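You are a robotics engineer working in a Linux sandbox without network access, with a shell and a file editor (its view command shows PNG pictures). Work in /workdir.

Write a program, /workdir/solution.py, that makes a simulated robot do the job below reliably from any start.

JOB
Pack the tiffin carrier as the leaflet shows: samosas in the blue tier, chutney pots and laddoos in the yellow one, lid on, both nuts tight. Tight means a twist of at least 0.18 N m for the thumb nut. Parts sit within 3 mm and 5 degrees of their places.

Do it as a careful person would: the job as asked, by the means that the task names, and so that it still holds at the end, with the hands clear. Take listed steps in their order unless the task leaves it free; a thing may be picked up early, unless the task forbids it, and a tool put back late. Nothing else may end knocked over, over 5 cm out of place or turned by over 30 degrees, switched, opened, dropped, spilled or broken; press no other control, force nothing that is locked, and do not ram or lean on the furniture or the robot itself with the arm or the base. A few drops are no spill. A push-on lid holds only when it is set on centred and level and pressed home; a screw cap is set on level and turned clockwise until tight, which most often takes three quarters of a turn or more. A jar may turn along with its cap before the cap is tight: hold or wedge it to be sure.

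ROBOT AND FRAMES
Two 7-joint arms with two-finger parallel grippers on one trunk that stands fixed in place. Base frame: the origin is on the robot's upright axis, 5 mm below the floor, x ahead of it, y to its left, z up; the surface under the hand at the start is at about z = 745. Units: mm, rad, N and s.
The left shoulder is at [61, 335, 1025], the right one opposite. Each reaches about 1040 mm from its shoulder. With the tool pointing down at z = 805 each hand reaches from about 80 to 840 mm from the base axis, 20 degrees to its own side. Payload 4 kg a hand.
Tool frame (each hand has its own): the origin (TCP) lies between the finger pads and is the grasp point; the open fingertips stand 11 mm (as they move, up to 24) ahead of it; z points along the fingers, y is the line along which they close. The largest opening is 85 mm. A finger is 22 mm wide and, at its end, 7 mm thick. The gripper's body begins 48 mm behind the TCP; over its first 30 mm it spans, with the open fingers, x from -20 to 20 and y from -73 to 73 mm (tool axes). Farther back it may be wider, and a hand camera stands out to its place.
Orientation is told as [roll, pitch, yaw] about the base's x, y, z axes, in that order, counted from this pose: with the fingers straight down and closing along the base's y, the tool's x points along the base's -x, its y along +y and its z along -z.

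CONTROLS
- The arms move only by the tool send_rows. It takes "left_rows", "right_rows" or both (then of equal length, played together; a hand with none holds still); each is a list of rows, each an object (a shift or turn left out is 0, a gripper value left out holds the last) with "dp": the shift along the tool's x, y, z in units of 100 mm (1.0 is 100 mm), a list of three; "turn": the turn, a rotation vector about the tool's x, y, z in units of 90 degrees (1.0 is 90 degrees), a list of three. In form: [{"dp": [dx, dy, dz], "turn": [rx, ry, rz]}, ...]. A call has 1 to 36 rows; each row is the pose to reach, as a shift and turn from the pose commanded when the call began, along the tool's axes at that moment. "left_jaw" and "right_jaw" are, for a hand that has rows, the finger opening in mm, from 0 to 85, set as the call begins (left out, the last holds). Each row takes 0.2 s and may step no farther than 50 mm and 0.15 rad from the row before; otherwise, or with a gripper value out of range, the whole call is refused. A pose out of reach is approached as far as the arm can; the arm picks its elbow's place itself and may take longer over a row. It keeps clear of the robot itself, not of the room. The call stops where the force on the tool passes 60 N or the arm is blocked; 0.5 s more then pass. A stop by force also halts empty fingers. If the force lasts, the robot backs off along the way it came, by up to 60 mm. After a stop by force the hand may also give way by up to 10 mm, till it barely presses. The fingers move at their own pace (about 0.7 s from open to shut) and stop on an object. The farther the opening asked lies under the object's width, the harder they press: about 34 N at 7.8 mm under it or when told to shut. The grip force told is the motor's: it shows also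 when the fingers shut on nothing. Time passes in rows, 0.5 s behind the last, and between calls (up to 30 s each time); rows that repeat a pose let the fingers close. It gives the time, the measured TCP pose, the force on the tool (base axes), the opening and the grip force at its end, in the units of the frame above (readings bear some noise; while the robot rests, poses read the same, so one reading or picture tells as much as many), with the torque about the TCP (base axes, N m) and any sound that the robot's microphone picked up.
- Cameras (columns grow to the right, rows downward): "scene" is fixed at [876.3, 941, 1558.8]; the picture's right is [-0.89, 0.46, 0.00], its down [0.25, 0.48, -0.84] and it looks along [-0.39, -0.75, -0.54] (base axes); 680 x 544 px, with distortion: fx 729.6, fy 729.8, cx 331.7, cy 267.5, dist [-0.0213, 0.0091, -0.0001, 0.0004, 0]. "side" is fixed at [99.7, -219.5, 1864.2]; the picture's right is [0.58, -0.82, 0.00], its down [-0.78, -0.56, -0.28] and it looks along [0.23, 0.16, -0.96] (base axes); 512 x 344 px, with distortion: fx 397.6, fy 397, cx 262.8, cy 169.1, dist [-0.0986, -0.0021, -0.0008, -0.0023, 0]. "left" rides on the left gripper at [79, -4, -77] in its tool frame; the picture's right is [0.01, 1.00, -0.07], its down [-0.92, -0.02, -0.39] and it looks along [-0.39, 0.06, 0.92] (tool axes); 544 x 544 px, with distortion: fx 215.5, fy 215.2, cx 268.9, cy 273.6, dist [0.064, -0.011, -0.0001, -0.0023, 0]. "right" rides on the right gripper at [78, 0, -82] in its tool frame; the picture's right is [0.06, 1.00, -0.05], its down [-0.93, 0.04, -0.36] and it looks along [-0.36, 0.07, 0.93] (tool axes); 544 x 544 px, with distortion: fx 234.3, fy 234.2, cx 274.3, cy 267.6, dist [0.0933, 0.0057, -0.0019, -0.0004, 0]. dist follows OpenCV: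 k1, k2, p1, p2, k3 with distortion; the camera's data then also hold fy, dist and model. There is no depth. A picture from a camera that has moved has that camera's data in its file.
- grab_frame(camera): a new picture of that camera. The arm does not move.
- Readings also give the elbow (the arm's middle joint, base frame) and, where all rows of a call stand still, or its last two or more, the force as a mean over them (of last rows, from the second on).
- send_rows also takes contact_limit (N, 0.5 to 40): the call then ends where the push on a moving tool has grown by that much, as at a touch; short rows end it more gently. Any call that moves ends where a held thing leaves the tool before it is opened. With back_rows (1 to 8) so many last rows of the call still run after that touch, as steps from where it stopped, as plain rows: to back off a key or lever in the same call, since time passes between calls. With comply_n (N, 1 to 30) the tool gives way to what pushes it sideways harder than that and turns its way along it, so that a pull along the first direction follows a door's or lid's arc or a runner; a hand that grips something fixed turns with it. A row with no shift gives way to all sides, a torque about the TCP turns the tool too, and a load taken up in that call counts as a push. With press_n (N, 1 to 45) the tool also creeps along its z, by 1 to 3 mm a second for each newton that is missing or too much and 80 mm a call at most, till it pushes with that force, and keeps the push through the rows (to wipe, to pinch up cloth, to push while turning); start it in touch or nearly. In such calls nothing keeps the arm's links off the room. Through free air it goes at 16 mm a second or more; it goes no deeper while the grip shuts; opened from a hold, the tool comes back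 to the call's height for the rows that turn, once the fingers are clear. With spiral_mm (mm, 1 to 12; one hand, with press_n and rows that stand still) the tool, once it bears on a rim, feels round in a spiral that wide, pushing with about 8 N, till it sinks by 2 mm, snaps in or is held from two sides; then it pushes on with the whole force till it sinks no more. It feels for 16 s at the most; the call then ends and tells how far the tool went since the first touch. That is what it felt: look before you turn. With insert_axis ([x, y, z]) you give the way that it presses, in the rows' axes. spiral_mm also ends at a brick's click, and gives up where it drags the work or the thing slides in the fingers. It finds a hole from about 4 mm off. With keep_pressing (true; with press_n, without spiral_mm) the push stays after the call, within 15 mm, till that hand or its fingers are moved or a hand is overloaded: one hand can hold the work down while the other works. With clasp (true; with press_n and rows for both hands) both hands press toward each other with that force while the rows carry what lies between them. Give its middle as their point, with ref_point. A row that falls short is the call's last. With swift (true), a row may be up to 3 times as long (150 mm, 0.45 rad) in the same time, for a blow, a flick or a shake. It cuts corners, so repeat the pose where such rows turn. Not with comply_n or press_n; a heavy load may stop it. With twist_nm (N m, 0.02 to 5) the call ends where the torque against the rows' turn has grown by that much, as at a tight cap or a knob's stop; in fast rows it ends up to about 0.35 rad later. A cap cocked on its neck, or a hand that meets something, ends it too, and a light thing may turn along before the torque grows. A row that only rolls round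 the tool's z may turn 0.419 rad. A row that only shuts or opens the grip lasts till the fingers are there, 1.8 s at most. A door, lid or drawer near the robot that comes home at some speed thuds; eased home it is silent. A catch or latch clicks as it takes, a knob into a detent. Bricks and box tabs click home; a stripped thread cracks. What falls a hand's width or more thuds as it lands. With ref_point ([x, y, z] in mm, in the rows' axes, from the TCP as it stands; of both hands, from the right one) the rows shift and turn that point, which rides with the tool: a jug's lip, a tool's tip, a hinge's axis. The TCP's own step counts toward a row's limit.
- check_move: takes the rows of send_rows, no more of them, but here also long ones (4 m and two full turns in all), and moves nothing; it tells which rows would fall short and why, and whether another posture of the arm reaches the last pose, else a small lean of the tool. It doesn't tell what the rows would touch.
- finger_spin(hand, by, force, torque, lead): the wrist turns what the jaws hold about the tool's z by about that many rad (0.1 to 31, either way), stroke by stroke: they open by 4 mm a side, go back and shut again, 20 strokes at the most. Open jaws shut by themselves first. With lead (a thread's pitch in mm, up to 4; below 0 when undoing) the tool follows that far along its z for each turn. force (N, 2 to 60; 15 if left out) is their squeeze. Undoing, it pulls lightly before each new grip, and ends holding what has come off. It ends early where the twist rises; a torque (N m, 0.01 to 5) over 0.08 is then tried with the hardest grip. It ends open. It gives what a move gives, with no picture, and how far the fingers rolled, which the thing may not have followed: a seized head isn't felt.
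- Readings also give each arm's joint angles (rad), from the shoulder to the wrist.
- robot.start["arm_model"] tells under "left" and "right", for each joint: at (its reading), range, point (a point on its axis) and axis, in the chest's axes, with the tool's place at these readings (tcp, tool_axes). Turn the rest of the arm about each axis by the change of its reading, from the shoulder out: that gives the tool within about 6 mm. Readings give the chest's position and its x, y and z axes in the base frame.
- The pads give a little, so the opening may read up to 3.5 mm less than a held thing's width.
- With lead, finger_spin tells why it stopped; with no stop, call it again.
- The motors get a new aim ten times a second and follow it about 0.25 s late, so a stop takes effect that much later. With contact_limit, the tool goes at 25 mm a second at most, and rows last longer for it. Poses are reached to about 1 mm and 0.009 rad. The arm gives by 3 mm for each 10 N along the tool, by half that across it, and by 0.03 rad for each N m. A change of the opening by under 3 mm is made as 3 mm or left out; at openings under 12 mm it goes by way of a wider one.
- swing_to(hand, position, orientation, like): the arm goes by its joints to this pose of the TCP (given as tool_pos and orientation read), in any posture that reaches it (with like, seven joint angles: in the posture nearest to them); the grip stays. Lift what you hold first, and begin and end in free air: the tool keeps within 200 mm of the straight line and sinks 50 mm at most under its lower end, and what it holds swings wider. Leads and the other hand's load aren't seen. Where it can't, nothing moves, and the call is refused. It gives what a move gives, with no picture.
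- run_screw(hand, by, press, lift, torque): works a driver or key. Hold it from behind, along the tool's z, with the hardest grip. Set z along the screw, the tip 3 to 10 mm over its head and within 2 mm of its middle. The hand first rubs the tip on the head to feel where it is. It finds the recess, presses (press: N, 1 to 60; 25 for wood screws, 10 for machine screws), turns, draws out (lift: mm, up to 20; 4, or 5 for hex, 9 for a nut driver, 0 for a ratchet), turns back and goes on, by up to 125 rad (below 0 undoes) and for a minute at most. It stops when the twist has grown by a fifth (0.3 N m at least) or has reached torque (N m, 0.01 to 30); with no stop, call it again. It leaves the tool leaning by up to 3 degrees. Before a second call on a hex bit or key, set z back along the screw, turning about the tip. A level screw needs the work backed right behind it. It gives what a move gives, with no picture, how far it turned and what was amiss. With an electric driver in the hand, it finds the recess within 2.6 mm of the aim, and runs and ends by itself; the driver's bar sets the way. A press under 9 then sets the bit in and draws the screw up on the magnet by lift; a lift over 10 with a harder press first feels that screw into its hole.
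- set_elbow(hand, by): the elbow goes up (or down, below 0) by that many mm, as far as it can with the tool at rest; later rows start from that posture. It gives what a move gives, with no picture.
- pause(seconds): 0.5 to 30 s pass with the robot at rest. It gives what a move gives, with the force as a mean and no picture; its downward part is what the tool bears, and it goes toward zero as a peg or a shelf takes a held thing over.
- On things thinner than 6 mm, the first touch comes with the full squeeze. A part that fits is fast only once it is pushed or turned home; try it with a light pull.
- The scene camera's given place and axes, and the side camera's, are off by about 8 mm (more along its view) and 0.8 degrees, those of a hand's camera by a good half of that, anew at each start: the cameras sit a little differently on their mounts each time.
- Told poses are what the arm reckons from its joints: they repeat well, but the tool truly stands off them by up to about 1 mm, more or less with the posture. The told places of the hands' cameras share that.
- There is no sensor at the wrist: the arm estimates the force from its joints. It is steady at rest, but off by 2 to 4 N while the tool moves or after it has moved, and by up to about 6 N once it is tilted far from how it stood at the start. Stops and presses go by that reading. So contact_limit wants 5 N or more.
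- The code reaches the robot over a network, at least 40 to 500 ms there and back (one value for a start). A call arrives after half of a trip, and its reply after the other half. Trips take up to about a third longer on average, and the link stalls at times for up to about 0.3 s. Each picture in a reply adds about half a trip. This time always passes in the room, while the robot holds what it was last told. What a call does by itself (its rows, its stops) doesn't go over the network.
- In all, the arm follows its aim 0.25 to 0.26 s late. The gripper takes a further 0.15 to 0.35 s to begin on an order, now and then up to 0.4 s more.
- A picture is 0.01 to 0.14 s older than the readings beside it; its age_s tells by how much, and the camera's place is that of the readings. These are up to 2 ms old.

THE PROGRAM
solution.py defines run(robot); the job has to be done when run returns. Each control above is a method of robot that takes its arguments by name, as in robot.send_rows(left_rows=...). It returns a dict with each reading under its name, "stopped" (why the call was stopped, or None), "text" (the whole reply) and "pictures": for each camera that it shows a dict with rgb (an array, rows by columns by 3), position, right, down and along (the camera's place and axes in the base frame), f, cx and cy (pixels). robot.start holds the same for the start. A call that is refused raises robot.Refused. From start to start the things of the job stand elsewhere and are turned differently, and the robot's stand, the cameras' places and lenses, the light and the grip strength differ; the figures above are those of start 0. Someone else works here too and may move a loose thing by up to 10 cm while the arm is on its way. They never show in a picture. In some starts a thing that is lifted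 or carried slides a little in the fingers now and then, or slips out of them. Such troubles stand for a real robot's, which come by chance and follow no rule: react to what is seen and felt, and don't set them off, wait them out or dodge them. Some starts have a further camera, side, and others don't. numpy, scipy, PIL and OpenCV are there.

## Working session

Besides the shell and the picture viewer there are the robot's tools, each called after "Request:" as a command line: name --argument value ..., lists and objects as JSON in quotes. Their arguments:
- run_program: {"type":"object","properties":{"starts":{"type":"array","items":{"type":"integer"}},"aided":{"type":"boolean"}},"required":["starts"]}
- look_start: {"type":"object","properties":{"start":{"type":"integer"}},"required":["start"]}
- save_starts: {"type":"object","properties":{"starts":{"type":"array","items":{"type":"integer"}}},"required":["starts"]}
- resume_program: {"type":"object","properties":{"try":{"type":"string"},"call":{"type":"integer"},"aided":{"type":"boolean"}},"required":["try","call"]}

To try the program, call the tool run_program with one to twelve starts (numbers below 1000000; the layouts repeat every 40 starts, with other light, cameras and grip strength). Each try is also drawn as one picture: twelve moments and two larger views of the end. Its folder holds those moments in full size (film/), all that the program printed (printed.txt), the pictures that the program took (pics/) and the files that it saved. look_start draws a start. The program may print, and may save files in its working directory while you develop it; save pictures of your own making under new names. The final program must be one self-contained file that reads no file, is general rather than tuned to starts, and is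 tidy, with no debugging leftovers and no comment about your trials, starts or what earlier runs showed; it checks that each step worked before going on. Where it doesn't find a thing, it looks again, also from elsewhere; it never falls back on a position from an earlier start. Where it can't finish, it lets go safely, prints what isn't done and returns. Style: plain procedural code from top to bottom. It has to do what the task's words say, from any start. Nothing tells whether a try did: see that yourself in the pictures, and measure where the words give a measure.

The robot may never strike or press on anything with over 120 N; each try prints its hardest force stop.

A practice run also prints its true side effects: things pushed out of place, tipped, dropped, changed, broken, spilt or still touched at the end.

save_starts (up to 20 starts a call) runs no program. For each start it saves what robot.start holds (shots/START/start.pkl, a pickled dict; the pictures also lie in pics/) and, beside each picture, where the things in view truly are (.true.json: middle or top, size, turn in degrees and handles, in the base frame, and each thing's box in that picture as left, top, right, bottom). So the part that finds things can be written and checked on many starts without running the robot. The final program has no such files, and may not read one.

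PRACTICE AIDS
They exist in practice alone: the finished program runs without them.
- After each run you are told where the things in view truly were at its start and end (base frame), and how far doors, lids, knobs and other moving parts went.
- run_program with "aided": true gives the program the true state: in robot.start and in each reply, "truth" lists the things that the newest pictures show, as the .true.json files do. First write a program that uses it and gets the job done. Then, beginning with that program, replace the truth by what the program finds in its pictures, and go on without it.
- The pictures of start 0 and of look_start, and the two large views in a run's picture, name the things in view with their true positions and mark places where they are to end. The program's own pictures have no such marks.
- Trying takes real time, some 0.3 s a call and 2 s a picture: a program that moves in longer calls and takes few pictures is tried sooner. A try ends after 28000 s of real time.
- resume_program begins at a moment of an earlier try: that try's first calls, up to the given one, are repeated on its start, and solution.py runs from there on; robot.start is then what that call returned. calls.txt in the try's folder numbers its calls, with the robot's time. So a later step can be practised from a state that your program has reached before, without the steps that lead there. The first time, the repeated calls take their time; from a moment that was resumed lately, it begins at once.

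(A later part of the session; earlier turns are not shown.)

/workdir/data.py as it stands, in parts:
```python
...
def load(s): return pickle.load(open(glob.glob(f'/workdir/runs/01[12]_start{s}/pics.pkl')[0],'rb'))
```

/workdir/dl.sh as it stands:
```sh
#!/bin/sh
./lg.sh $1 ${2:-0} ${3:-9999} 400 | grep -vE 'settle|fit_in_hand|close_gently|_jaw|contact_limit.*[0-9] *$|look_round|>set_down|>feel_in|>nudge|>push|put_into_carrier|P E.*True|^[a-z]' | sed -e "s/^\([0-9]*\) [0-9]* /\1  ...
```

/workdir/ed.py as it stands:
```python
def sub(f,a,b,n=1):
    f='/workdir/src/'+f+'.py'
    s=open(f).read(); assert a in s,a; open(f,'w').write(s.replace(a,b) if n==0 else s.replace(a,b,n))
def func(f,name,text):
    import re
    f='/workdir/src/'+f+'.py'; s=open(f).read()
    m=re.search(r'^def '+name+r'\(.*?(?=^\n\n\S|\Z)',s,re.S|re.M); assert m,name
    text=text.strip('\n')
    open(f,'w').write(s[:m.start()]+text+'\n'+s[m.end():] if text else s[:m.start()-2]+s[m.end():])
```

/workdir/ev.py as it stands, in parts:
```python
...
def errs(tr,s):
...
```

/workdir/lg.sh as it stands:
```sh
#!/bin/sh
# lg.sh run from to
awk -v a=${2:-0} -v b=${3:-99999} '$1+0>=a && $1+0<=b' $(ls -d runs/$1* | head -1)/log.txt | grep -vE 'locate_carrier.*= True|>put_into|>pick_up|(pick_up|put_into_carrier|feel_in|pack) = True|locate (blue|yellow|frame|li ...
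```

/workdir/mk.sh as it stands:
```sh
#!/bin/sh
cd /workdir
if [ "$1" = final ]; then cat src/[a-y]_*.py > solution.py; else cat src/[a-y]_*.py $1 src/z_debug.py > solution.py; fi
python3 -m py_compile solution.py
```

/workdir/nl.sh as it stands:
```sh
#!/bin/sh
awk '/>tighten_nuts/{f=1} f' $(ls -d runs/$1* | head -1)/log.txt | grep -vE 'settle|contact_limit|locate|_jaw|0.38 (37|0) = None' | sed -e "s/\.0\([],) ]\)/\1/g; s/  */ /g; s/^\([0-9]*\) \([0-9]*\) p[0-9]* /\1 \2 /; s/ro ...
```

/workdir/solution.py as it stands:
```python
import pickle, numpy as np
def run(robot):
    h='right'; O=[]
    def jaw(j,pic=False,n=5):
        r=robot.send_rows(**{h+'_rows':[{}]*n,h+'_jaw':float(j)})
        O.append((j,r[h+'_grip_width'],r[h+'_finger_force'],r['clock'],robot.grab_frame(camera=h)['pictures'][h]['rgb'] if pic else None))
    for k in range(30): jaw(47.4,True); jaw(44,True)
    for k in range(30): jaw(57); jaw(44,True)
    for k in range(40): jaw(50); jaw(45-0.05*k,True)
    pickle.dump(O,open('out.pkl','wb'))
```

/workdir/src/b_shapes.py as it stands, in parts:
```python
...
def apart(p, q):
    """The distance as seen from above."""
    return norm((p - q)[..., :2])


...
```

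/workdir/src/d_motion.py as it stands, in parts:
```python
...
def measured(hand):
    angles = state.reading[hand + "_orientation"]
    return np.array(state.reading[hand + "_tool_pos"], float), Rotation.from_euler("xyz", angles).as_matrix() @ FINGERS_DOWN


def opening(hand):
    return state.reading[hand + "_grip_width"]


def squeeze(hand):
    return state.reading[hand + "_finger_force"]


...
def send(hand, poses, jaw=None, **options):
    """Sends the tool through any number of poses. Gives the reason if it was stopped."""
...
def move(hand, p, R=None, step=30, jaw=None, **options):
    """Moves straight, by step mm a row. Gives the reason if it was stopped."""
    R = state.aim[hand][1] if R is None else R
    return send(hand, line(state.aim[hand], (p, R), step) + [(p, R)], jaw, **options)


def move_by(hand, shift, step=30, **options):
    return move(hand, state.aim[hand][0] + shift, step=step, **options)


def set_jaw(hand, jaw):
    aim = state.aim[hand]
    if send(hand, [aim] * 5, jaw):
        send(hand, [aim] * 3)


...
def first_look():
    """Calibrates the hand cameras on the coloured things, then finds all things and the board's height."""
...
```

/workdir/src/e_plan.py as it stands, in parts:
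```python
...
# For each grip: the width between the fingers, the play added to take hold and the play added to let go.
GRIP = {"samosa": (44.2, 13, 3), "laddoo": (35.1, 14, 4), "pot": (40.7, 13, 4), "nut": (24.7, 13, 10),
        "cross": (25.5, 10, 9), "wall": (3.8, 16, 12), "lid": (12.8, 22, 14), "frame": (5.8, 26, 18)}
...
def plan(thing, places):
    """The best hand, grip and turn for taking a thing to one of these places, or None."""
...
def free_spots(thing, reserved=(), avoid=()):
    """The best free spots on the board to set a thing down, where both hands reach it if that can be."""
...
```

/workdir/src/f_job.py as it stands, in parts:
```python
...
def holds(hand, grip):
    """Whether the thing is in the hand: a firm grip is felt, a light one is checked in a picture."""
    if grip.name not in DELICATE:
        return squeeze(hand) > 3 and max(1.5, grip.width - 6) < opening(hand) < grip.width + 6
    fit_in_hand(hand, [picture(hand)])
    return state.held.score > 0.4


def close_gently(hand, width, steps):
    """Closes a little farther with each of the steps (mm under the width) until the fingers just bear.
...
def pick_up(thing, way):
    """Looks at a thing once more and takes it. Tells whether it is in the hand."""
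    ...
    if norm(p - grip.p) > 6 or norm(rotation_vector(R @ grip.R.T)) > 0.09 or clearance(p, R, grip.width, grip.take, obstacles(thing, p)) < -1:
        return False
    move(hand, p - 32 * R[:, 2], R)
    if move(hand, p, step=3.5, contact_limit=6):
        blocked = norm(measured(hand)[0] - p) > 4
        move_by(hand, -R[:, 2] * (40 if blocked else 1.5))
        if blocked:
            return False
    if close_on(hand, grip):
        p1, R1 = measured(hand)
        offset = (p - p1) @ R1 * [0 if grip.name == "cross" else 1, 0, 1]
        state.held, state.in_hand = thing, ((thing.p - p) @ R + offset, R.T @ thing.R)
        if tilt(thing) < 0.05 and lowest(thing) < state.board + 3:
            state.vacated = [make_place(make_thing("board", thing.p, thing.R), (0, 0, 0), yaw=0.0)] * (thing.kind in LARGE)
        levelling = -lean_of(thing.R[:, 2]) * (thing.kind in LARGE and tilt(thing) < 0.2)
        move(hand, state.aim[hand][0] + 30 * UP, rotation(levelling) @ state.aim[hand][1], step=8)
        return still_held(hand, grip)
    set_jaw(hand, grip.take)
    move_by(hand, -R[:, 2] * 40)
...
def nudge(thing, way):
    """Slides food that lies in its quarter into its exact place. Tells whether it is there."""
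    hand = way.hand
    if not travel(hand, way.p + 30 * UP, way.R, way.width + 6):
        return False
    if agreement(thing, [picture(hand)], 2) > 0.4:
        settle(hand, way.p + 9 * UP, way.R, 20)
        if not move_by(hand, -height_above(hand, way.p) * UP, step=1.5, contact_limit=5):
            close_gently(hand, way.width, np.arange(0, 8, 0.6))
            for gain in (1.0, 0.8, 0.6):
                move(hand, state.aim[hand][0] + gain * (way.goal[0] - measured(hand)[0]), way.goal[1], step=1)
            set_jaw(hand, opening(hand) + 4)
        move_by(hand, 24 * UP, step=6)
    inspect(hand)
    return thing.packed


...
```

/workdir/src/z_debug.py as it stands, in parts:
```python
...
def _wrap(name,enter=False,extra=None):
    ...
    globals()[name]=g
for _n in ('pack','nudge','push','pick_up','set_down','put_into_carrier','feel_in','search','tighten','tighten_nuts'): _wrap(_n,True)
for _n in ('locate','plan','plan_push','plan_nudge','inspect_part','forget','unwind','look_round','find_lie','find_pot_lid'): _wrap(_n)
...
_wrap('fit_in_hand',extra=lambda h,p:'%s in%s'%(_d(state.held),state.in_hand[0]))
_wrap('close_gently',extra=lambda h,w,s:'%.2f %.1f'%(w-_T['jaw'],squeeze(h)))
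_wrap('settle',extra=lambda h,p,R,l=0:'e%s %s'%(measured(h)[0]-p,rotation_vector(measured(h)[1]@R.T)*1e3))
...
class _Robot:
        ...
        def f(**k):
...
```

```bash
cd /workdir && cat > x/soft5.py <<'E'


OUT=[]
def close_on(hand, grip):
    o=[]; name={'pot':'chutney pot'}.get(grip.name,grip.name); p0,R=state.aim[hand]
    def z():
        tr=state.robot.grab_frame(camera=hand)['truth']; p=measured(hand)[0]
        q=min((q for q in tr if q['name']==name),key=lambda q:apart(np.array(q['centre']),p)); return np.r_[(np.array(q['centre'])-p)@R,q['tilt']]
    for dx,dz in ((0,0),(0,2.5),(5,0),(0,0),(0,2.5),(-5,0)):
        set_jaw(hand,grip.width+6); move(hand,p0+R@[dx,0,dz],step=2); r=[]
        for rep in range(14):
            a=grip.width-0.3
            send(hand,[state.aim[hand]]*2,a+3.4); s=send(hand,[state.aim[hand]]*5,a); f=[squeeze(hand)]
            for k in range(3): s=send(hand,[state.aim[hand]]) or s; f.append(squeeze(hand))
            r.append((opening(hand)-a,np.mean(f),bool(s)))
            if np.mean(f)>0.9 or (np.mean(f)>0.3 and np.mean(f)-r[-1][0]>0.45): break
        z0=z(); move_by(hand,9*UP,step=8); f=[]
        for k in range(6): send(hand,[state.aim[hand]]); f.append(squeeze(hand))
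        w=opening(hand)-a; z1=z(); state.robot.pause(seconds=25); z2=z(); slid=np.clip(z2[2]-z0[2],0,9)
        move_by(hand,-(9-slid)*UP,step=2); o.append((dx,dz,r,z0,z1,z2,w,f))
    OUT.append((grip.name,hand[0],o)); pickle.dump((0,state.scale,OUT),open('out.pkl','wb'))
    set_jaw(hand,grip.take)
def do_job():
    state.setbacks=0
    first_look()
    for t in [t for t in state.things if t.kind=='samosa']:
        m=len(OUT)
        for k in range(3):
            w=plan(t,free_spots(t)) if len(OUT)==m else None
            if w: pick_up(t,w)
def clear_hands(): pass
def open_steps(): return []
E
./mk.sh x/soft5.py
```

```text
(no output)
```

Request:
run_program --starts '[42,10,1,17]' --aided true

```text
start 42: the program ran to its end; ended at 1982 s after 985 calls; force stops 0; side effects: none; picture: runs/042_start42/film.png
truly, at the start (base frame, mm): tiffin frame middle [555.0, -103.0, 794.0], turned -95.0 degrees; blue tier middle [599.0, 239.0, 761.0], turned -109.0 degrees; yellow tier middle [584.0, -441.0, 761.0], turned 33.0 degrees; samosa middle [415.0, 59.0, 752.0], turned 168.0 degrees; samosa middle [430.0, -44.0, 752.0], turned -15.0 degrees; samosa middle [388.0, -141.0, 752.0], turned 13.0 degrees; samosa middle [405.0, -240.0, 752.0], turned -170.0 degrees; chutney pot middle [525.0, 65.0, 757.0], turned -158.0 degrees; laddoo middle [596.0, 58.0, 757.0], turned -153.0 degrees; chutney pot middle [392.0, 243.0, 757.0], turned -88.0 degrees; laddoo middle [439.0, 311.0, 750.0], turned -175.0 degrees; tiffin lid middle [360.0, -409.0, 761.0], turned -111.0 degrees; thumb nut middle [374.0, 120.0, 748.0], turned 138.0 degrees; thumb nut middle [629.0, -166.0, 748.0], turned 99.0 degrees; grey pastry board middle [479.0, -118.0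, 737.0], turned -91.0 degrees; tiffin carrier leaflet middle [838.0, 6.0, 861.0], turned -93.0 degrees
truly, at the end (base frame, mm): tiffin frame middle [555.0, -103.0, 794.0], turned -95.0 degrees; blue tier middle [599.0, 239.0, 761.0], turned -109.0 degrees; yellow tier middle [584.0, -441.0, 761.0], turned 33.0 degrees; samosa middle [415.0, 59.0, 752.0], turned 168.0 degrees; samosa middle [429.0, -44.0, 752.0], turned -15.0 degrees; samosa middle [388.0, -141.0, 752.0], turned 14.0 degrees; samosa middle [406.0, -239.0, 752.0], turned -170.0 degrees; chutney pot middle [525.0, 65.0, 757.0], turned -158.0 degrees; laddoo middle [596.0, 58.0, 757.0], turned -153.0 degrees; chutney pot middle [392.0, 243.0, 757.0], turned -88.0 degrees; laddoo middle [439.0, 311.0, 750.0], turned -175.0 degrees; tiffin lid middle [360.0, -409.0, 761.0], turned -111.0 degrees; thumb nut middle [374.0, 120.0, 748.0], turned 138.0 degrees; thumb nut middle [629.0, -166.0, 748.0], turned 99.0 degrees; grey pastry board middle [479.0, -118.0, 737.0], turned -91.0 degrees
Not done: both nuts tight
cpu 22 {'pick_up!': 4}

start 10: the program ran to its end; ended at 1692 s after 1077 calls; force stops 0; side effects: none; picture: runs/042_start10/film.png
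truly, at the start (base frame, mm): tiffin frame middle [729.0, -93.0, 808.0], turned -97.0 degrees; blue tier middle [584.0, -344.0, 773.0], turned 15.0 degrees; yellow tier middle [830.0, -414.0, 773.0], turned 163.0 degrees; samosa middle [640.0, 76.0, 763.0], turned 164.0 degrees; samosa middle [593.0, -16.0, 763.0], turned -159.0 degrees; samosa middle [804.0, -295.0, 763.0], turned -153.0 degrees; samosa middle [566.0, -189.0, 763.0], turned 91.0 degrees; chutney pot middle [688.0, 312.0, 765.0], turned 63.0 degrees; laddoo middle [699.0, 162.0, 769.0], turned 64.0 degrees; chutney pot middle [638.0, 194.0, 769.0], turned -136.0 degrees; laddoo middle [644.0, 140.0, 769.0], turned -113.0 degrees; tiffin lid middle [814.0, 154.0, 773.0], turned -137.0 degrees; thumb nut middle [567.0, 192.0, 760.0], turned -173.0 degrees; thumb nut middle [755.0, -211.0, 760.0], turned 11.0 degrees; grey pastry board middle [695.0, -83.0, 748.0], turned -96.0 degrees
truly, at the end (base frame, mm): tiffin frame middle [729.0, -93.0, 808.0], turned -97.0 degrees; blue tier middle [584.0, -344.0, 773.0], turned 15.0 degrees; yellow tier middle [830.0, -414.0, 773.0], turned 163.0 degrees; samosa middle [640.0, 76.0, 763.0], turned 164.0 degrees; samosa middle [592.0, -16.0, 763.0], turned -159.0 degrees; samosa middle [804.0, -295.0, 763.0], turned -153.0 degrees; samosa middle [567.0, -188.0, 763.0], turned 91.0 degrees; chutney pot middle [688.0, 314.0, 765.0], turned 63.0 degrees; laddoo middle [699.0, 162.0, 769.0], turned 64.0 degrees; chutney pot middle [638.0, 194.0, 769.0], turned -136.0 degrees; laddoo middle [644.0, 140.0, 769.0], turned -113.0 degrees; tiffin lid middle [814.0, 154.0, 773.0], turned -137.0 degrees; thumb nut middle [567.0, 192.0, 760.0], turned -173.0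 degrees; thumb nut middle [755.0, -211.0, 760.0], turned 11.0 degrees; grey pastry board middle [695.0, -83.0, 748.0], turned -96.0 degrees; tiffin carrier leaflet middle [1072.0, -71.0, 888.0], turned -84.0 degrees
Not done: both nuts tight
cpu 24 {'pick_up!': 4}

start 1: the program ran to its end; ended at 1356 s after 745 calls; force stops 0; side effects: none; picture: runs/042_start1/film.png
truly, at the start (base frame, mm): tiffin frame middle [645.0, -99.0, 811.0], turned -85.0 degrees; blue tier middle [700.0, -450.0, 777.0], turned -176.0 degrees; yellow tier middle [670.0, 224.0, 777.0], turned -4.0 degrees; samosa middle [466.0, 78.0, 767.0], turned -121.0 degrees; samosa middle [487.0, -37.0, 767.0], turned -140.0 degrees; samosa middle [471.0, -124.0, 767.0], turned 28.0 degrees; samosa middle [470.0, -216.0, 767.0], turned -141.0 degrees; chutney pot middle [554.0, 135.0, 772.0], turned -83.0 degrees; laddoo middle [526.0, 326.0, 765.0], turned 171.0 degrees; chutney pot middle [431.0, 180.0, 772.0], turned -36.0 degrees; laddoo middle [428.0, 276.0, 772.0], turned -144.0 degrees; tiffin lid middle [478.0, -338.0, 776.0], turned -159.0 degrees; thumb nut middle [527.0, 48.0, 763.0], turned 72.0 degrees; thumb nut middle [751.0, -81.0, 763.0], turned -89.0 degrees; grey pastry board middle [591.0, -88.0, 752.0], turned -90.0 degrees
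truly, at the end (base frame, mm): tiffin frame middle [645.0, -99.0, 811.0], turned -85.0 degrees; blue tier middle [700.0, -450.0, 777.0], turned -176.0 degrees; yellow tier middle [670.0, 224.0, 777.0], turned -4.0 degrees; samosa middle [467.0, 78.0, 767.0], turned -120.0 degrees; samosa middle [487.0, -42.0, 767.0], turned -144.0 degrees; samosa middle [470.0, -124.0, 767.0], turned 28.0 degrees; samosa middle [470.0, -218.0, 767.0], turned -142.0 degrees; chutney pot middle [554.0, 135.0, 772.0], turned -83.0 degrees; laddoo middle [526.0, 326.0, 765.0], turned 171.0 degrees; chutney pot middle [431.0, 180.0, 772.0], turned -36.0 degrees; laddoo middle [428.0, 276.0, 772.0], turned -144.0 degrees; tiffin lid middle [478.0, -338.0, 776.0], turned -159.0 degrees; thumb nut middle [527.0, 48.0, 763.0], turned 72.0 degrees; thumb nut middle [751.0, -81.0, 763.0], turned -89.0 degrees; grey pastry board middle [591.0, -88.0, 752.0], turned -90.0 degrees
Not done: both nuts tight
cpu 24 {'pick_up!': 4}

start 17: the program ran to its end; ended at 1602 s after 980 calls; force stops 0; side effects: none; picture: runs/042_start17/film.png
truly, at the start (base frame, mm): tiffin frame middle [648.0, -176.0, 812.0], turned -74.0 degrees; blue tier middle [734.0, -450.0, 778.0], turned 71.0 degrees; yellow tier middle [545.0, -439.0, 778.0], turned 61.0 degrees; samosa middle [564.0, -7.0, 768.0], turned 45.0 degrees; samosa middle [479.0, -76.0, 768.0], turned 160.0 degrees; samosa middle [478.0, 41.0, 768.0], turned 19.0 degrees; samosa middle [479.0, -234.0, 768.0], turned 34.0 degrees; chutney pot middle [555.0, 237.0, 771.0], turned -130.0 degrees; laddoo middle [763.0, -57.0, 773.0], turned 126.0 degrees; chutney pot middle [434.0, 210.0, 774.0], turned 26.0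 degrees; laddoo middle [513.0, 179.0, 773.0], turned 64.0 degrees; tiffin lid middle [673.0, 105.0, 777.0], turned 54.0 degrees; thumb nut middle [779.0, -194.0, 765.0], turned 176.0 degrees; thumb nut middle [589.0, -314.0, 765.0], turned -4.0 degrees; grey pastry board middle [607.0, -165.0, 754.0], turned -83.0 degrees
truly, at the end (base frame, mm): tiffin frame middle [648.0, -176.0, 812.0], turned -74.0 degrees; blue tier middle [734.0, -450.0, 778.0], turned 71.0 degrees; yellow tier middle [545.0, -439.0, 778.0], turned 61.0 degrees; samosa middle [564.0, -8.0, 768.0], turned 45.0 degrees; samosa middle [479.0, -78.0, 768.0], turned 160.0 degrees; samosa middle [479.0, 40.0, 768.0], turned 18.0 degrees; samosa middle [479.0, -235.0, 768.0], turned 34.0 degrees; chutney pot middle [555.0, 239.0, 771.0], turned -129.0 degrees; laddoo middle [763.0, -57.0, 773.0], turned 126.0 degrees; chutney pot middle [434.0, 210.0, 774.0], turned 26.0 degrees; laddoo middle [513.0, 179.0, 773.0], turned 64.0 degrees; tiffin lid middle [673.0, 105.0, 777.0], turned 54.0 degrees; thumb nut middle [779.0, -194.0, 765.0], turned 176.0 degrees; thumb nut middle [589.0, -314.0, 765.0], turned -4.0 degrees; grey pastry board middle [607.0, -165.0, 754.0], turned -83.0 degrees; tiffin carrier leaflet middle [965.0, -93.0, 892.0], turned -92.0 degrees
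Not done: both nuts tight
cpu 25 {'pick_up!': 4}
```

```bash
cd /workdir; cat > t7.py <<'E'
import pickle,glob,numpy as np,sys
for f in sorted(glob.glob('/workdir/runs/042*/out.pkl')):
    F,s,O=pickle.load(open(f,'rb')); print(f[18:26],round(s,3))
    for n,h,o in O:
        print(' ',h,np.round(o[0][3],1),' | '.join('n%d %.1f/%.1f%s>%.1f/%.1f s%.0f,%.0f t%d'%(len(r),r[-1][0],r[-1][1],'!'*sum(x[2] for x in r),w,np.mean(f),z1[2]-z0[2],z2[2]-z0[2],z2[3]) for dx,dz,r,z0,z1,z2,w,f in o))
E
python3 t7.py
```

```text
start1/o 1.044
  r [-4.6  8.8 17.6  0. ] n6 -0.3/1.0>-0.3/0.3 s1,1 t1 | n1 -0.3/0.5>-0.3/0.1 s9,9 t0 | n1 -0.3/0.6>-0.3/0.4 s-0,1 t19 | n1 -0.0/0.5>-0.3/0.4 s1,1 t1 | n1 -0.0/0.4>-0.3/0.1 s9,9 t0 | n1 -0.0/0.6>-0.0/0.3 s1,1 t0
  r [-5.3  9.3 16.9  0. ] n1 -0.0/0.6>-0.3/0.1 s9,9 t0 | n1 -0.0/0.4>-0.3/0.1 s8,8 t0 | n13 -0.3/0.6>-0.3/0.5 s-0,-0 t0 | n1 -0.3/0.6>-0.3/0.1 s9,9 t0 | n1 -0.3/0.4>-0.3/0.3 s7,7 t19 | n1 -0.3/0.4>-0.3/0.1 s8,8 t0
  r [-5.5  9.4 17.1  0. ] n1 -0.3/0.4>-0.3/0.6 s1,1 t3 | n1 -0.3/0.6>-0.3/0.5 s3,3 t4 | n6 -0.0/0.6>-0.0/0.4 s1,1 t0 | n9 -0.3/0.4>-0.3/0.3 s1,1 t2 | n1 -0.3/0.4>-0.3/0.4 s3,3 t4 | n1 -0.3/0.4>-0.3/0.4 s1,1 t3
  r [ 5.5 -9.5 17.2  0. ] n3 -0.0/0.8>-0.0/0.3 s2,2 t3 | n1 -0.0/0.5>-0.0/0.5 s1,1 t5 | n3 -0.0/0.5>-0.0/0.4 s2,9 t0 | n3 -0.0/0.5>-0.0/0.5 s1,1 t3 | n8 -0.3/0.4>-0.3/0.2 s3,3 t4 | n1 -0.3/0.3>-0.3/0.4 s0,0 t0
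start10/ 1.045
  l [-5.4 -9.4 19.   0. ] n10 0.2/0.8>0.2/0.5 s0,0 t0 | n2 0.2/0.8>0.2/0.6 s-0,-0 t0 | n14 0.5/0.2>0.5/0.3 s-0,-0 t0 | n4 0.2/0.9>0.2/0.7 s-1,-1 t0 | n2 0.2/0.7>0.2/0.6 s-1,-1 t0 | n1 0.2/0.8>0.2/0.3 s-1,-1 t0
  l [-4.4  8.7 19.4  0. ] n2 0.2/0.9>0.2/0.6 s-0,-0 t0 | n14 0.2/0.4>0.2/0.5 s1,1 t2 | n1 0.2/0.8>0.2/0.6 s-0,-0 t0 | n1 0.2/0.9>0.2/0.5 s-0,-0 t0 | n9 0.2/0.9>0.2/0.7 s0,0 t0 | n1 0.2/0.8>0.2/0.5 s-0,-1 t0
  r [ 0.7  0.7 19.4  0. ] n8 0.2/0.7>0.2/0.7 s-0,-0 t0 | n14 0.5/0.5>0.5/0.2 s-0,-0 t0 | n3 -0.2/1.0>-0.2/0.7 s0,0 t0 | n1 0.2/0.9>0.2/0.7 s-0,-0 t0 | n1 0.2/1.1>0.2/0.5 s-1,-1 t0 | n11 0.2/0.9>-0.2/0.9 s-1,-1 t0
  r [ 6.1  9.1 19.5  0. ] n3 0.2/0.8>0.2/0.5 s-1,-1 t0 | n13 0.2/0.7>0.2/0.7 s-0,-0 t0 | n2 0.2/0.8>0.2/0.5 s0,0 t0 | n12 -0.2/0.7>-0.2/0.6 s-0,-0 t0 | n1 0.2/0.9>0.2/0.5 s-0,-0 t0 | n3 0.2/0.9>0.2/0.5 s-1,-1 t0
start17/ 1.044
  r [ 0.5  0.8 18.4  0. ] n4 0.2/1.0>0.2/0.7 s-1,-1 t0 | n1 0.2/0.7>0.2/0.6 s-0,-0 t0 | n5 0.2/0.8>0.2/0.8 s-0,-0 t0 | n7 0.2/0.7>0.2/0.7 s-0,-0 t0 | n7 0.2/0.9>0.2/0.8 s-1,-1 t0 | n6 0.2/0.9>0.2/0.9 s0,0 t0
  r [ 5.2  9.3 17.7  0. ] n2 0.2/0.7>0.2/0.4 s-0,-0 t0 | n5 0.2/0.7>0.2/0.4 s0,0 t0 | n7 0.2/1.2>0.2/0.8 s-0,-0 t0 | n7 0.2/0.7>0.2/0.8 s-1,0 t0 | n7 0.2/0.8>0.2/0.9 s-0,-0 t0 | n1 0.2/0.7>0.2/0.5 s-0,-0 t0
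  r [ 0.4 -1.  16.9  0. ] n6 0.2/0.8>0.2/1.0 s-0,-0 t0 | n7 0.2/0.8>0.2/0.9 s0,0 t0 | n7 0.2/1.1>0.2/0.8 s-1,-1 t0 | n7 0.2/0.8>0.2/0.7 s-0,-0 t0 | n1 0.2/0.7>0.2/0.5 s-0,-0 t0 | n5 0.2/1.1>0.2/0.8 s0,0 t0
  r [-0.2  0.5 18.3  0. ] n1 0.2/0.7>0.2/0.7 s-1,-1 t0 | n6 0.2/0.7>0.2/0.6 s-0,-0 t0 | n1 0.2/0.7>0.2/0.4 s-0,-0 t0 | n6 0.2/0.8>0.2/0.8 s0,0 t0 | n7 0.2/0.8>0.2/0.5 s0,0 t0 | n1 0.2/0.6>0.2/0.7 s0,0 t0
start42/ 1.003
  r [-1.1  0.3 18.5  0. ] n12 0.1/0.6>0.1/0.4 s0,0 t0 | n1 0.1/0.7>0.1/0.6 s1,1 t0 | n1 0.1/0.7>0.1/0.7 s-0,-0 t0 | n1 0.1/0.5>0.1/0.5 s0,0 t0 | n11 0.1/0.5>0.1/0.7 s0,0 t0 | n1 0.1/0.8>0.1/0.8 s0,0 t0
  r [ 6.2 -9.4 17.6  0. ] n1 0.1/0.6>0.1/0.6 s-1,0 t0 | n14 0.8/0.2>0.8/0.5 s0,0 t0 | n3 0.1/0.5>0.1/0.7 s0,0 t0 | n1 0.1/0.7>0.1/0.5 s0,0 t0 | n13 0.1/0.8>0.1/0.4 s0,0 t0 | n1 0.1/0.7>0.1/0.4 s1,1 t0
  r [-0.   0.  18.3  0. ] n1 0.1/0.8>0.1/0.8 s1,1 t0 | n2 0.1/0.6>0.1/0.7 s0,0 t0 | n1 0.1/0.5>0.1/0.4 s1,1 t0 | n13 0.1/0.8>0.1/0.5 s-0,-0 t0 | n1 0.1/0.7>0.1/0.6 s1,1 t0 | n1 0.1/0.6>0.1/0.7 s0,0 t0
  r [-5.2 -8.8 18.3  0. ] n14 0.8/0.4>0.8/0.2 s1,1 t0 | n3 0.1/0.7>0.1/0.5 s1,1 t0 | n1 0.1/0.8>0.1/0.7 s0,0 t0 | n14 0.8/0.2>0.8/0.5 s0,0 t0 | n3 0.1/0.6>0.1/0.5 s1,1 t0 | n1 0.1/0.6>0.1/0.6 s0,0 t1
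```

```bash
cd /workdir && python3 - <<'E'
from ed import *
func('f_job','close_gently','''def mean_squeeze(hand, count):
    forces = []
    for _ in range(count):
        send(hand, [state.aim[hand]])
        forces.append(squeeze(hand))
    return np.mean(forces)


def close_lightly(hand, jaw):
    """Closes to an opening by the shortest stroke that the jaws make. Gives their force."""
    set_jaw(hand, jaw + 3.4)
    set_jaw(hand, jaw)
    return mean_squeeze(hand, 4)


def lift_gently(hand, width):
    """Closes farther and farther till a delicate thing stays gripped just off the ground. Gives the pose of closing.

    Asked for a millimetre less than a thing's width, the jaws would crush it. They land up to half a millimetre off
    what is asked, so each opening is tried till they land on its tight side.
    """
    needed = 0.45
    for jaw in width - np.arange(0.25, 2, 0.15):
        for _ in range(12):
            force = close_lightly(hand, jaw)
            if not 0.15 < force < min(0.9, 0.45 + opening(hand) - jaw):
                break
        if force > 0.25:
            pose = measured(hand)
            move_by(hand, 6 * UP, step=6)
            if mean_squeeze(hand, 7) > needed:
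                return pose
            move_by(hand, -6 * UP, step=2)
            needed = max(needed - 0.06, 0.27)
    return None
''')
func('f_job','close_on','''def close_on(hand, grip):
    """Shuts the jaws, as hard as the thing bears. Gives the tool's pose in which they met it, or None."""
    if grip.name in DELICATE:
        return lift_gently(hand, grip.width)
    set_jaw(hand, grip.width - 4 if grip.name == "nut" else 0)
    return measured(hand) if holds(hand, grip) else None
''')
sub('f_job','''    if close_on(hand, grip):
        p1, R1 = measured(hand)
        offset = (p - p1) @ R1 *''','''    closed = close_on(hand, grip)
    if closed is not None:
        offset = (p - closed[0]) @ closed[1] *''')
sub('f_job','''            close_gently(hand, way.width, np.arange(0, 8, 0.6))
''','''            for jaw in way.width - np.arange(0, 7, 0.3):
                force = close_lightly(hand, jaw)
                if force > 0.4 or (force > 0.15 and opening(hand) > jaw + 0.65):
                    break
''')
sub('e_plan','"pot": (40.7, 13, 4)','"pot": (40.9, 13, 4)')
sub('z_debug','''_wrap('close_gently',extra=lambda h,w,s:'%.2f %.1f'%(w-_T['jaw'],squeeze(h)))''','''_ms=mean_squeeze
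def mean_squeeze(h,n):
    f=_ms(h,n); _T.setdefault('sq',[]).append(('L%.2f' if n>4 else '%.1f')%f); return f
_wrap('lift_gently',extra=lambda h,w:'D%.2f %s'%(w-_T['jaw'],' '.join(_T.pop('sq',[]))))''')
sub('z_debug',"for _n in ('pack','nudge',","_wrap('nudge',True,lambda t,w:' '.join(_T.pop('sq',[])))\nfor _n in ('pack',")
E
sed -i 's/close_gently/lift_gently/' dl.sh; ./mk.sh; ./dl.sh 034_start42 100 250 200; ./nl.sh 034_start3 150 | tail -32
```

```text
111 p34 close_gently left 44.332543959352435 = True 0.85 0.5
131 p41 locate samosa[517 -55 753 ] y8 t0 s0.92 E[0 0 0 0 0 ] [2] = True 
131 p41 inspect left = True [1 -1 -0]- REL aim[-0 0 -8] fall[-1 0 8]
131 p41 plan_nudge samosa[517 -55 753 ] y8 t0 s0.92 E[0 0 0 0 0 ] = 
192 p42 close_gently left 38.715751059524976 = True 6.00 0.6
201 p44 locate samosa[518 -59 752] y5 t0 s0.92 E[0 -0 -0 -0 0 ] [2] = True 
201 p44 inspect left = True [-1 1 -1]-
201 p44 nudge = False 
201 p44 plan_nudge samosa[518 -59 752] y5 t0 s0.92 E[0 -0 -0 -0 0 ] = 
235 p45 close_gently left 38.715751059524976 = True 3.00 0.2
244 p47 locate samosa[518 -59 752] y7 t0 s0.91 E[-0 0 0 -0 0 ] [2] = True 
244 p47 inspect left = True [-1 0 -0]P
244 p47 nudge = True 
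244 p47 plan samosa[389 -146 741] y103 t0 s0.91 E[0 0 0 0 0 ] [3] = way(left c45 samosa lean0.00 to blue[572 -123 753]) 
248 p49 locate samosa[389 -146 741] y103 t0 s0.96 E[0 0 -0 0 0 ] [2] = True 
883 1376  0.22 0 = None l a2.10 T0.07 F4 w26 r a2.10 T-0.04 F3 w26 0.27
885 1383  0.22 0 = None l a2.10 T0.17 F3 w26 r a2.10 T0.00 F5 w26 0.27
887 1391  0.22 0 = None l a2.10 T0.05 F5 w26 r a2.10 T-0.12 F1 w26 0.27
889 1399  0.22 0 = None l a2.10 T0.13 F4 w26 r a2.10 T0.01 F1 w26 0.27
891 1407  0.22 0 = None l a2.10 T0.11 F4 w26 r a2.10 T-0.02 F2 w26 0.27
893 1416  0.22 0 = None l a2.10 T0.22 F4 w26 r a2.10 T-0.07 F3 w26 0.27
895 1423  0.22 0 = None l a2.10 T0.11 F4 w26 r a2.10 T0.03 F3 w26 0.27
897 1433  0.22 0 = TQl l a1.84 T0.06 F2 w26 r a1.85 T-0.14 F1 w26 0.27
897 1433 run_down [2] = True 
900 1442  0.04 0 = None l a0.40 T0.18 F1 w26 0.3
901 1445  0.04 0 = None r a2.10 T0.00 F2 w26 0.3
903 1454  0.22 0 = None l a2.10 T0.03 F3 w26 r a2.10 T0.02 F1 w26 0.27
905 1462  0.22 0 = None l a2.10 T-0.01 F4 w26 r a2.10 T-0.04 F4 w26 0.27
907 1471  0.22 0 = None l a2.10 T0.03 F5 w26 r a2.10 T-0.10 F4 w26 0.27
909 1479  0.22 0 = None l a2.10 T0.13 F6 w26 r a2.10 T-0.13 F3 w26 0.27
911 1487  0.22 0 = None l a2.10 T0.04 F4 w26 r a2.10 T-0.01 F4 w26 0.27
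913 1496  0.22 0 = None l a2.10 T-0.01 F4 w26 r a2.10 T-0.13 F1 w26 0.27
915 1504  0.22 0 = None l a2.10 T-0.04 F4 w26 r a2.10 T-0.11 F3 w25 0.27
917 1511  0.22 0 = TQr l a1.48 T-0.18 F4 w25 r a1.48 T-0.27 F4 w25 0.27
917 1511 run_down [2] = True 
920 1520  0.04 0 = TQl l a0.35 T0.11 F1 w26 0.3
921 1524  0.04 0 = None r a2.10 T0.09 F1 w25 0.3
924 1534  0.04 0 = TQl l a0.30 T0.22 F1 w25 0.3
927 1540  0.04 0 = TQl l a0.05 T-0.06 F2 w26 0.3
929 1545  0.22 0 = TQr r a0.04 T-0.38 F1 w25 0.27
929 1545 run_down [1] = True 
932 1554  0.04 0 = TQr r a1.99 T0.08 F1 w26 0.3
935 1560  0.04 0 = TQr r a1.93 T-0.04 F3 w25 0.3
938 1568  0.04 0 = TQr r a1.98 T-0.16 F3 w26 0.3
938 1568 pull_tight [2] = True 
947 1587 look gaps[1.4 1.2] TRUE [517, -113] y-94 nuts[(859, 239), (859, 26)] [[805, 846], [846, 886]]
947 1587 tighten_nuts = True 
```

```bash
cd /workdir && python3 - <<'E'
from ed import *
sub('f_job','''            needed = max(needed - 0.06, 0.27)
''','''            needed = max(needed - 0.06, 0.27)
        if force > 1.3:
            break
''')
sub('f_job','np.arange(0, 7, 0.3)','np.arange(0, 8, 0.3)')
E
./mk.sh; cat > t7.py <<'E'
import pickle,numpy as np,sys
sys.argv=sys.argv[:1]
from ev import errs
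P,S=pickle.load(open('runs/034_start3/dbg.pkl','rb')); last=None
for c in P:
    e=errs(c['truth'],S['scale'])
    if 'c45' in e:
        s=' '.join('%s%s'%(k,v[:2]) for k,v in e.items() if k[0]!='s')+str([(q['centre'][:2],q['yaw']) for q in c['truth'] if q['name']=='yellow tier'])
        if s!=last: print(c['call'],s)
        last=s
E
python3 t7.py; ./nl.sh 034_start3 150 | wc -l
```

```text
356 c225[0.7 0.2] c45[ 0.  -0.6][([517.0, -114.0], 88.0)]
392 c225[0.7 0.2] c45[ 0.  -0.6] l135[-0.3  0.1][([517.0, -114.0], 88.0)]
425 c225[0.7 0.2] c45[ 0.  -0.6] l135[-0.3  0.1] l315[-0.3 -1.3][([517.0, -114.0], 88.0)]
536 c225[0.7 0.2] c45[ 0.  -0.6] l135[ 0.4 -0.6] l315[-0.3 -1.3][([517.0, -114.0], 88.0)]
682 c225[0.7 0.2] c45[ 0.  -0.6] l135[1.1 0.2] l315[-0.3 -1.3][([517.0, -114.0], 88.0)]
722 c225[0.7 0.2] c45[ 0.  -0.6] l135[-0.3  0.1] l315[-0.3 -1.3][([517.0, -114.0], 88.0)]
805 c225[-0.   1.6] c45[ 0.8 -0.5] l135[-1.   0.1] l315[0.4 0.2][([517.0, -115.0], 87.0)]
831 c225[-0.   1.6] c45[ 0.8 -0.5] l135[-0.3 -0.5] l315[0.4 0.2][([517.0, -115.0], 87.0)]
855 c225[0.  0.2] c45[0.  0.2] l135[-0.3 -0.5] l315[-0.3 -0.5][([517.0, -114.0], 87.0)]
945 c225[-0.6  0.2] c45[0.7 1.7] l135[-0.3  0.2] l315[-0.4  1.6][([517.0, -113.0], 86.0)]
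41
```

```bash
cd /workdir && ./dl.sh 034_start3 425 860 170 | grep -vE "locate|close_gently"
```

```text
427 p121 inspect left = True [0 0 -0]P [-0 -0 -0]P [0 0 -0]P [0 0 -0]P REL aim[-0 0 0] fall[0 0 0]
427 p121 >pack lid
427 p121 plan lid[568 116 755] y140 t0 s0.89 E[-0 0 -1 0 0 ] [1] = way(left c16 lid lean0.00 to frame[517 -113 846]) 
431 p123 inspect left = True [0 1 -5]- [-0 0 0 ]P [0 0 -0]P [0 0 -0]P
431 p123 >pack laddoo
444 p129 find_lie laddoo[484 -144 808] y-64 t0 s0.81 E[-0 -0 -0 0 0 ] [6] = None 
444 p129 plan_nudge laddoo[484 -144 808] y-64 t0 s0.81 E[-0 -0 -0 0 0 ] = 
488 p132 inspect right = True [-0 -0 -0]P [0 -0 -0]P [0 0 -0]P [0 -0 -0]P
488 p132 nudge = True 
488 p132 >pack lid
488 p132 plan lid[568 116 755] y140 t0 s0.89 E[-0 0 -1 0 0 ] [1] = way(right c20 lid lean0.00 to frame[517 -114 845]) 
492 p134 inspect right = True [-0 -1 -4]- [-0 -0 -0]P [-0 0 -0]P [0 -0 -0]P
492 p134 >pack laddoo
504 p140 find_lie laddoo[485 -144 808] y-59 t0 s0.80 E[-0 -0 -0 0 0 ] [6] = None 
504 p140 plan_nudge laddoo[485 -144 808] y-59 t0 s0.80 E[-0 -0 -0 0 0 ] = 
538 p143 inspect right = True [-0 -0 -0]P [0 -0 -0]P [0 0 -0]P [0 -0 -0]P
538 p143 nudge = True 
538 p143 >pack lid
538 p143 plan lid[568 116 755] y140 t0 s0.89 E[-0 0 -1 0 0 ] [1] = way(right c20 lid lean0.00 to frame[517 -114 845]) 
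542 p145 inspect right = True [0 -2 -4]- [0 -0 -0]P [-0 0 -0]P [0 -0 -0]P
542 p145 >pack laddoo
554 p151 find_lie laddoo[484 -143 808] y-50 t0 s0.80 E[0 0 -0 0 0 ] [6] = None 
554 p151 plan_nudge laddoo[484 -143 808] y-50 t0 s0.80 E[0 0 -0 0 0 ] = 
585 p154 inspect right = True [-0 -0 -0]P [0 -0 -0]P [-0 0 -0]P [0 -0 -0]P
585 p154 nudge = True 
585 p154 >pack lid
585 p154 plan lid[568 116 755] y140 t0 s0.89 E[-0 0 -1 0 0 ] [1] = way(right c19 lid lean0.00 to frame[517 -114 845]) 
589 p156 inspect right = True [0 -1 -3]- [0 -0 -1]P [0 0 -0]P [0 -0 -0]P
589 p156 >pack laddoo
601 p162 find_lie laddoo[484 -144 808] y-47 t0 s0.83 E[0 -0 -0 0 0 ] [6] = None 
601 p162 plan_nudge laddoo[484 -144 808] y-47 t0 s0.83 E[0 -0 -0 0 0 ] = 
631 p165 inspect right = True [-0 -0 -0]P [0 -0 -0]P [0 0 -0]P [0 0 -0]P
631 p165 nudge = True 
631 p165 >pack lid
631 p165 plan lid[568 116 755] y140 t0 s0.89 E[-0 0 -1 0 0 ] [1] = way(right c20 lid lean0.00 to frame[517 -114 845]) 
635 p167 inspect right = True [0 -1 -3]- [0 -0 -0]P [0 0 -0]P [0 -0 -0]P
635 p167 >pack laddoo
647 p173 find_lie laddoo[484 -143 808] y-52 t0 s0.82 E[0 0 -0 0 0 ] [6] = None 
647 p173 plan_nudge laddoo[484 -143 808] y-52 t0 s0.82 E[0 0 -0 0 0 ] = 
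684 p176 inspect right = True [0 0 -0]P [0 -0 -0]P [0 0 -0]P [0 -0 -0]P
684 p176 nudge = True 
684 p176 >pack lid
684 p176 plan lid[568 116 755] y140 t0 s0.89 E[-0 0 -1 0 0 ] [1] = way(right c19 lid lean0.00 to frame[517 -114 845]) 
688 p178 inspect right = True [0 -1 -4]- [-0 -0 -0]P [-0 0 -0]P [0 -0 -0]P
688 p178 >pack laddoo
700 p184 find_lie laddoo[484 -145 808] y-60 t0 s0.80 E[0 -0 -0 0 0 ] [6] = None 
700 p184 plan_nudge laddoo[484 -145 808] y-60 t0 s0.80 E[0 -0 -0 0 0 ] = 
724 p187 inspect right = True [-0 0 -0]P [0 -0 -0]P [0 0 -0]P [0 -0 -0]P
724 p187 nudge = True 
724 p187 >pack lid
724 p187 plan lid[568 116 755] y140 t0 s0.89 E[-0 0 -1 0 0 ] [1] = way(right c20 lid lean0.00 to frame[517 -114 845]) 
728 p189 inspect right = True [0 -1 -4]- [0 -0 -0]P [0 0 -0]P [0 -0 -0]P
728 p189 >pack laddoo
740 p195 find_lie laddoo[485 -144 808] y-65 t0 s0.79 E[0 -0 -0 0 0 ] [6] = None 
740 p195 plan_nudge laddoo[485 -144 808] y-65 t0 s0.79 E[0 -0 -0 0 0 ] = 
777 p198 inspect right = True [-0 -0 -0]P [0 -0 -0]P [0 0 -0]P [0 0 -0]P
777 p198 nudge = True 
777 p198 >pack lid
777 p198 plan lid[568 116 755] y140 t0 s0.89 E[-0 0 -1 0 0 ] [1] = way(right c20 lid lean0.00 to frame[517 -114 845]) 
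781 p200 inspect right = True [-0 -0 -1]P [-0 -0 -0]P [0 0 -0]P [0 -0 -0]P
807 p206 inspect_part right lid[518 -114 845] y87 t0 s0.81P E[0 -0 -0 -0 0 ] = None 
807 p206 >pack nut
807 p206 plan nut[567 -1 756] y-0 t0 s0.95 E[0 -0 -0 0 0 ] [2] = way(right c108 nut lean0.00 to frame[514 -202 857]) 
833 p212 inspect right = True [0 0 1]P REL aim[0 0 -1] fall[0 -0 -0]
833 p212 plan nut[635 -155 756 ] y-0 t0 s0.85 E[0 0 -0 0 0 ] [1] = way(right c42 nut lean0.00 to frame[522 -25 856]) 
857 p218 inspect right = True [0 -0 1]P [-0 -0 1]P REL aim[0 0 -0] fall[0 0 -1 ]
857 p218 >tighten_nuts
```

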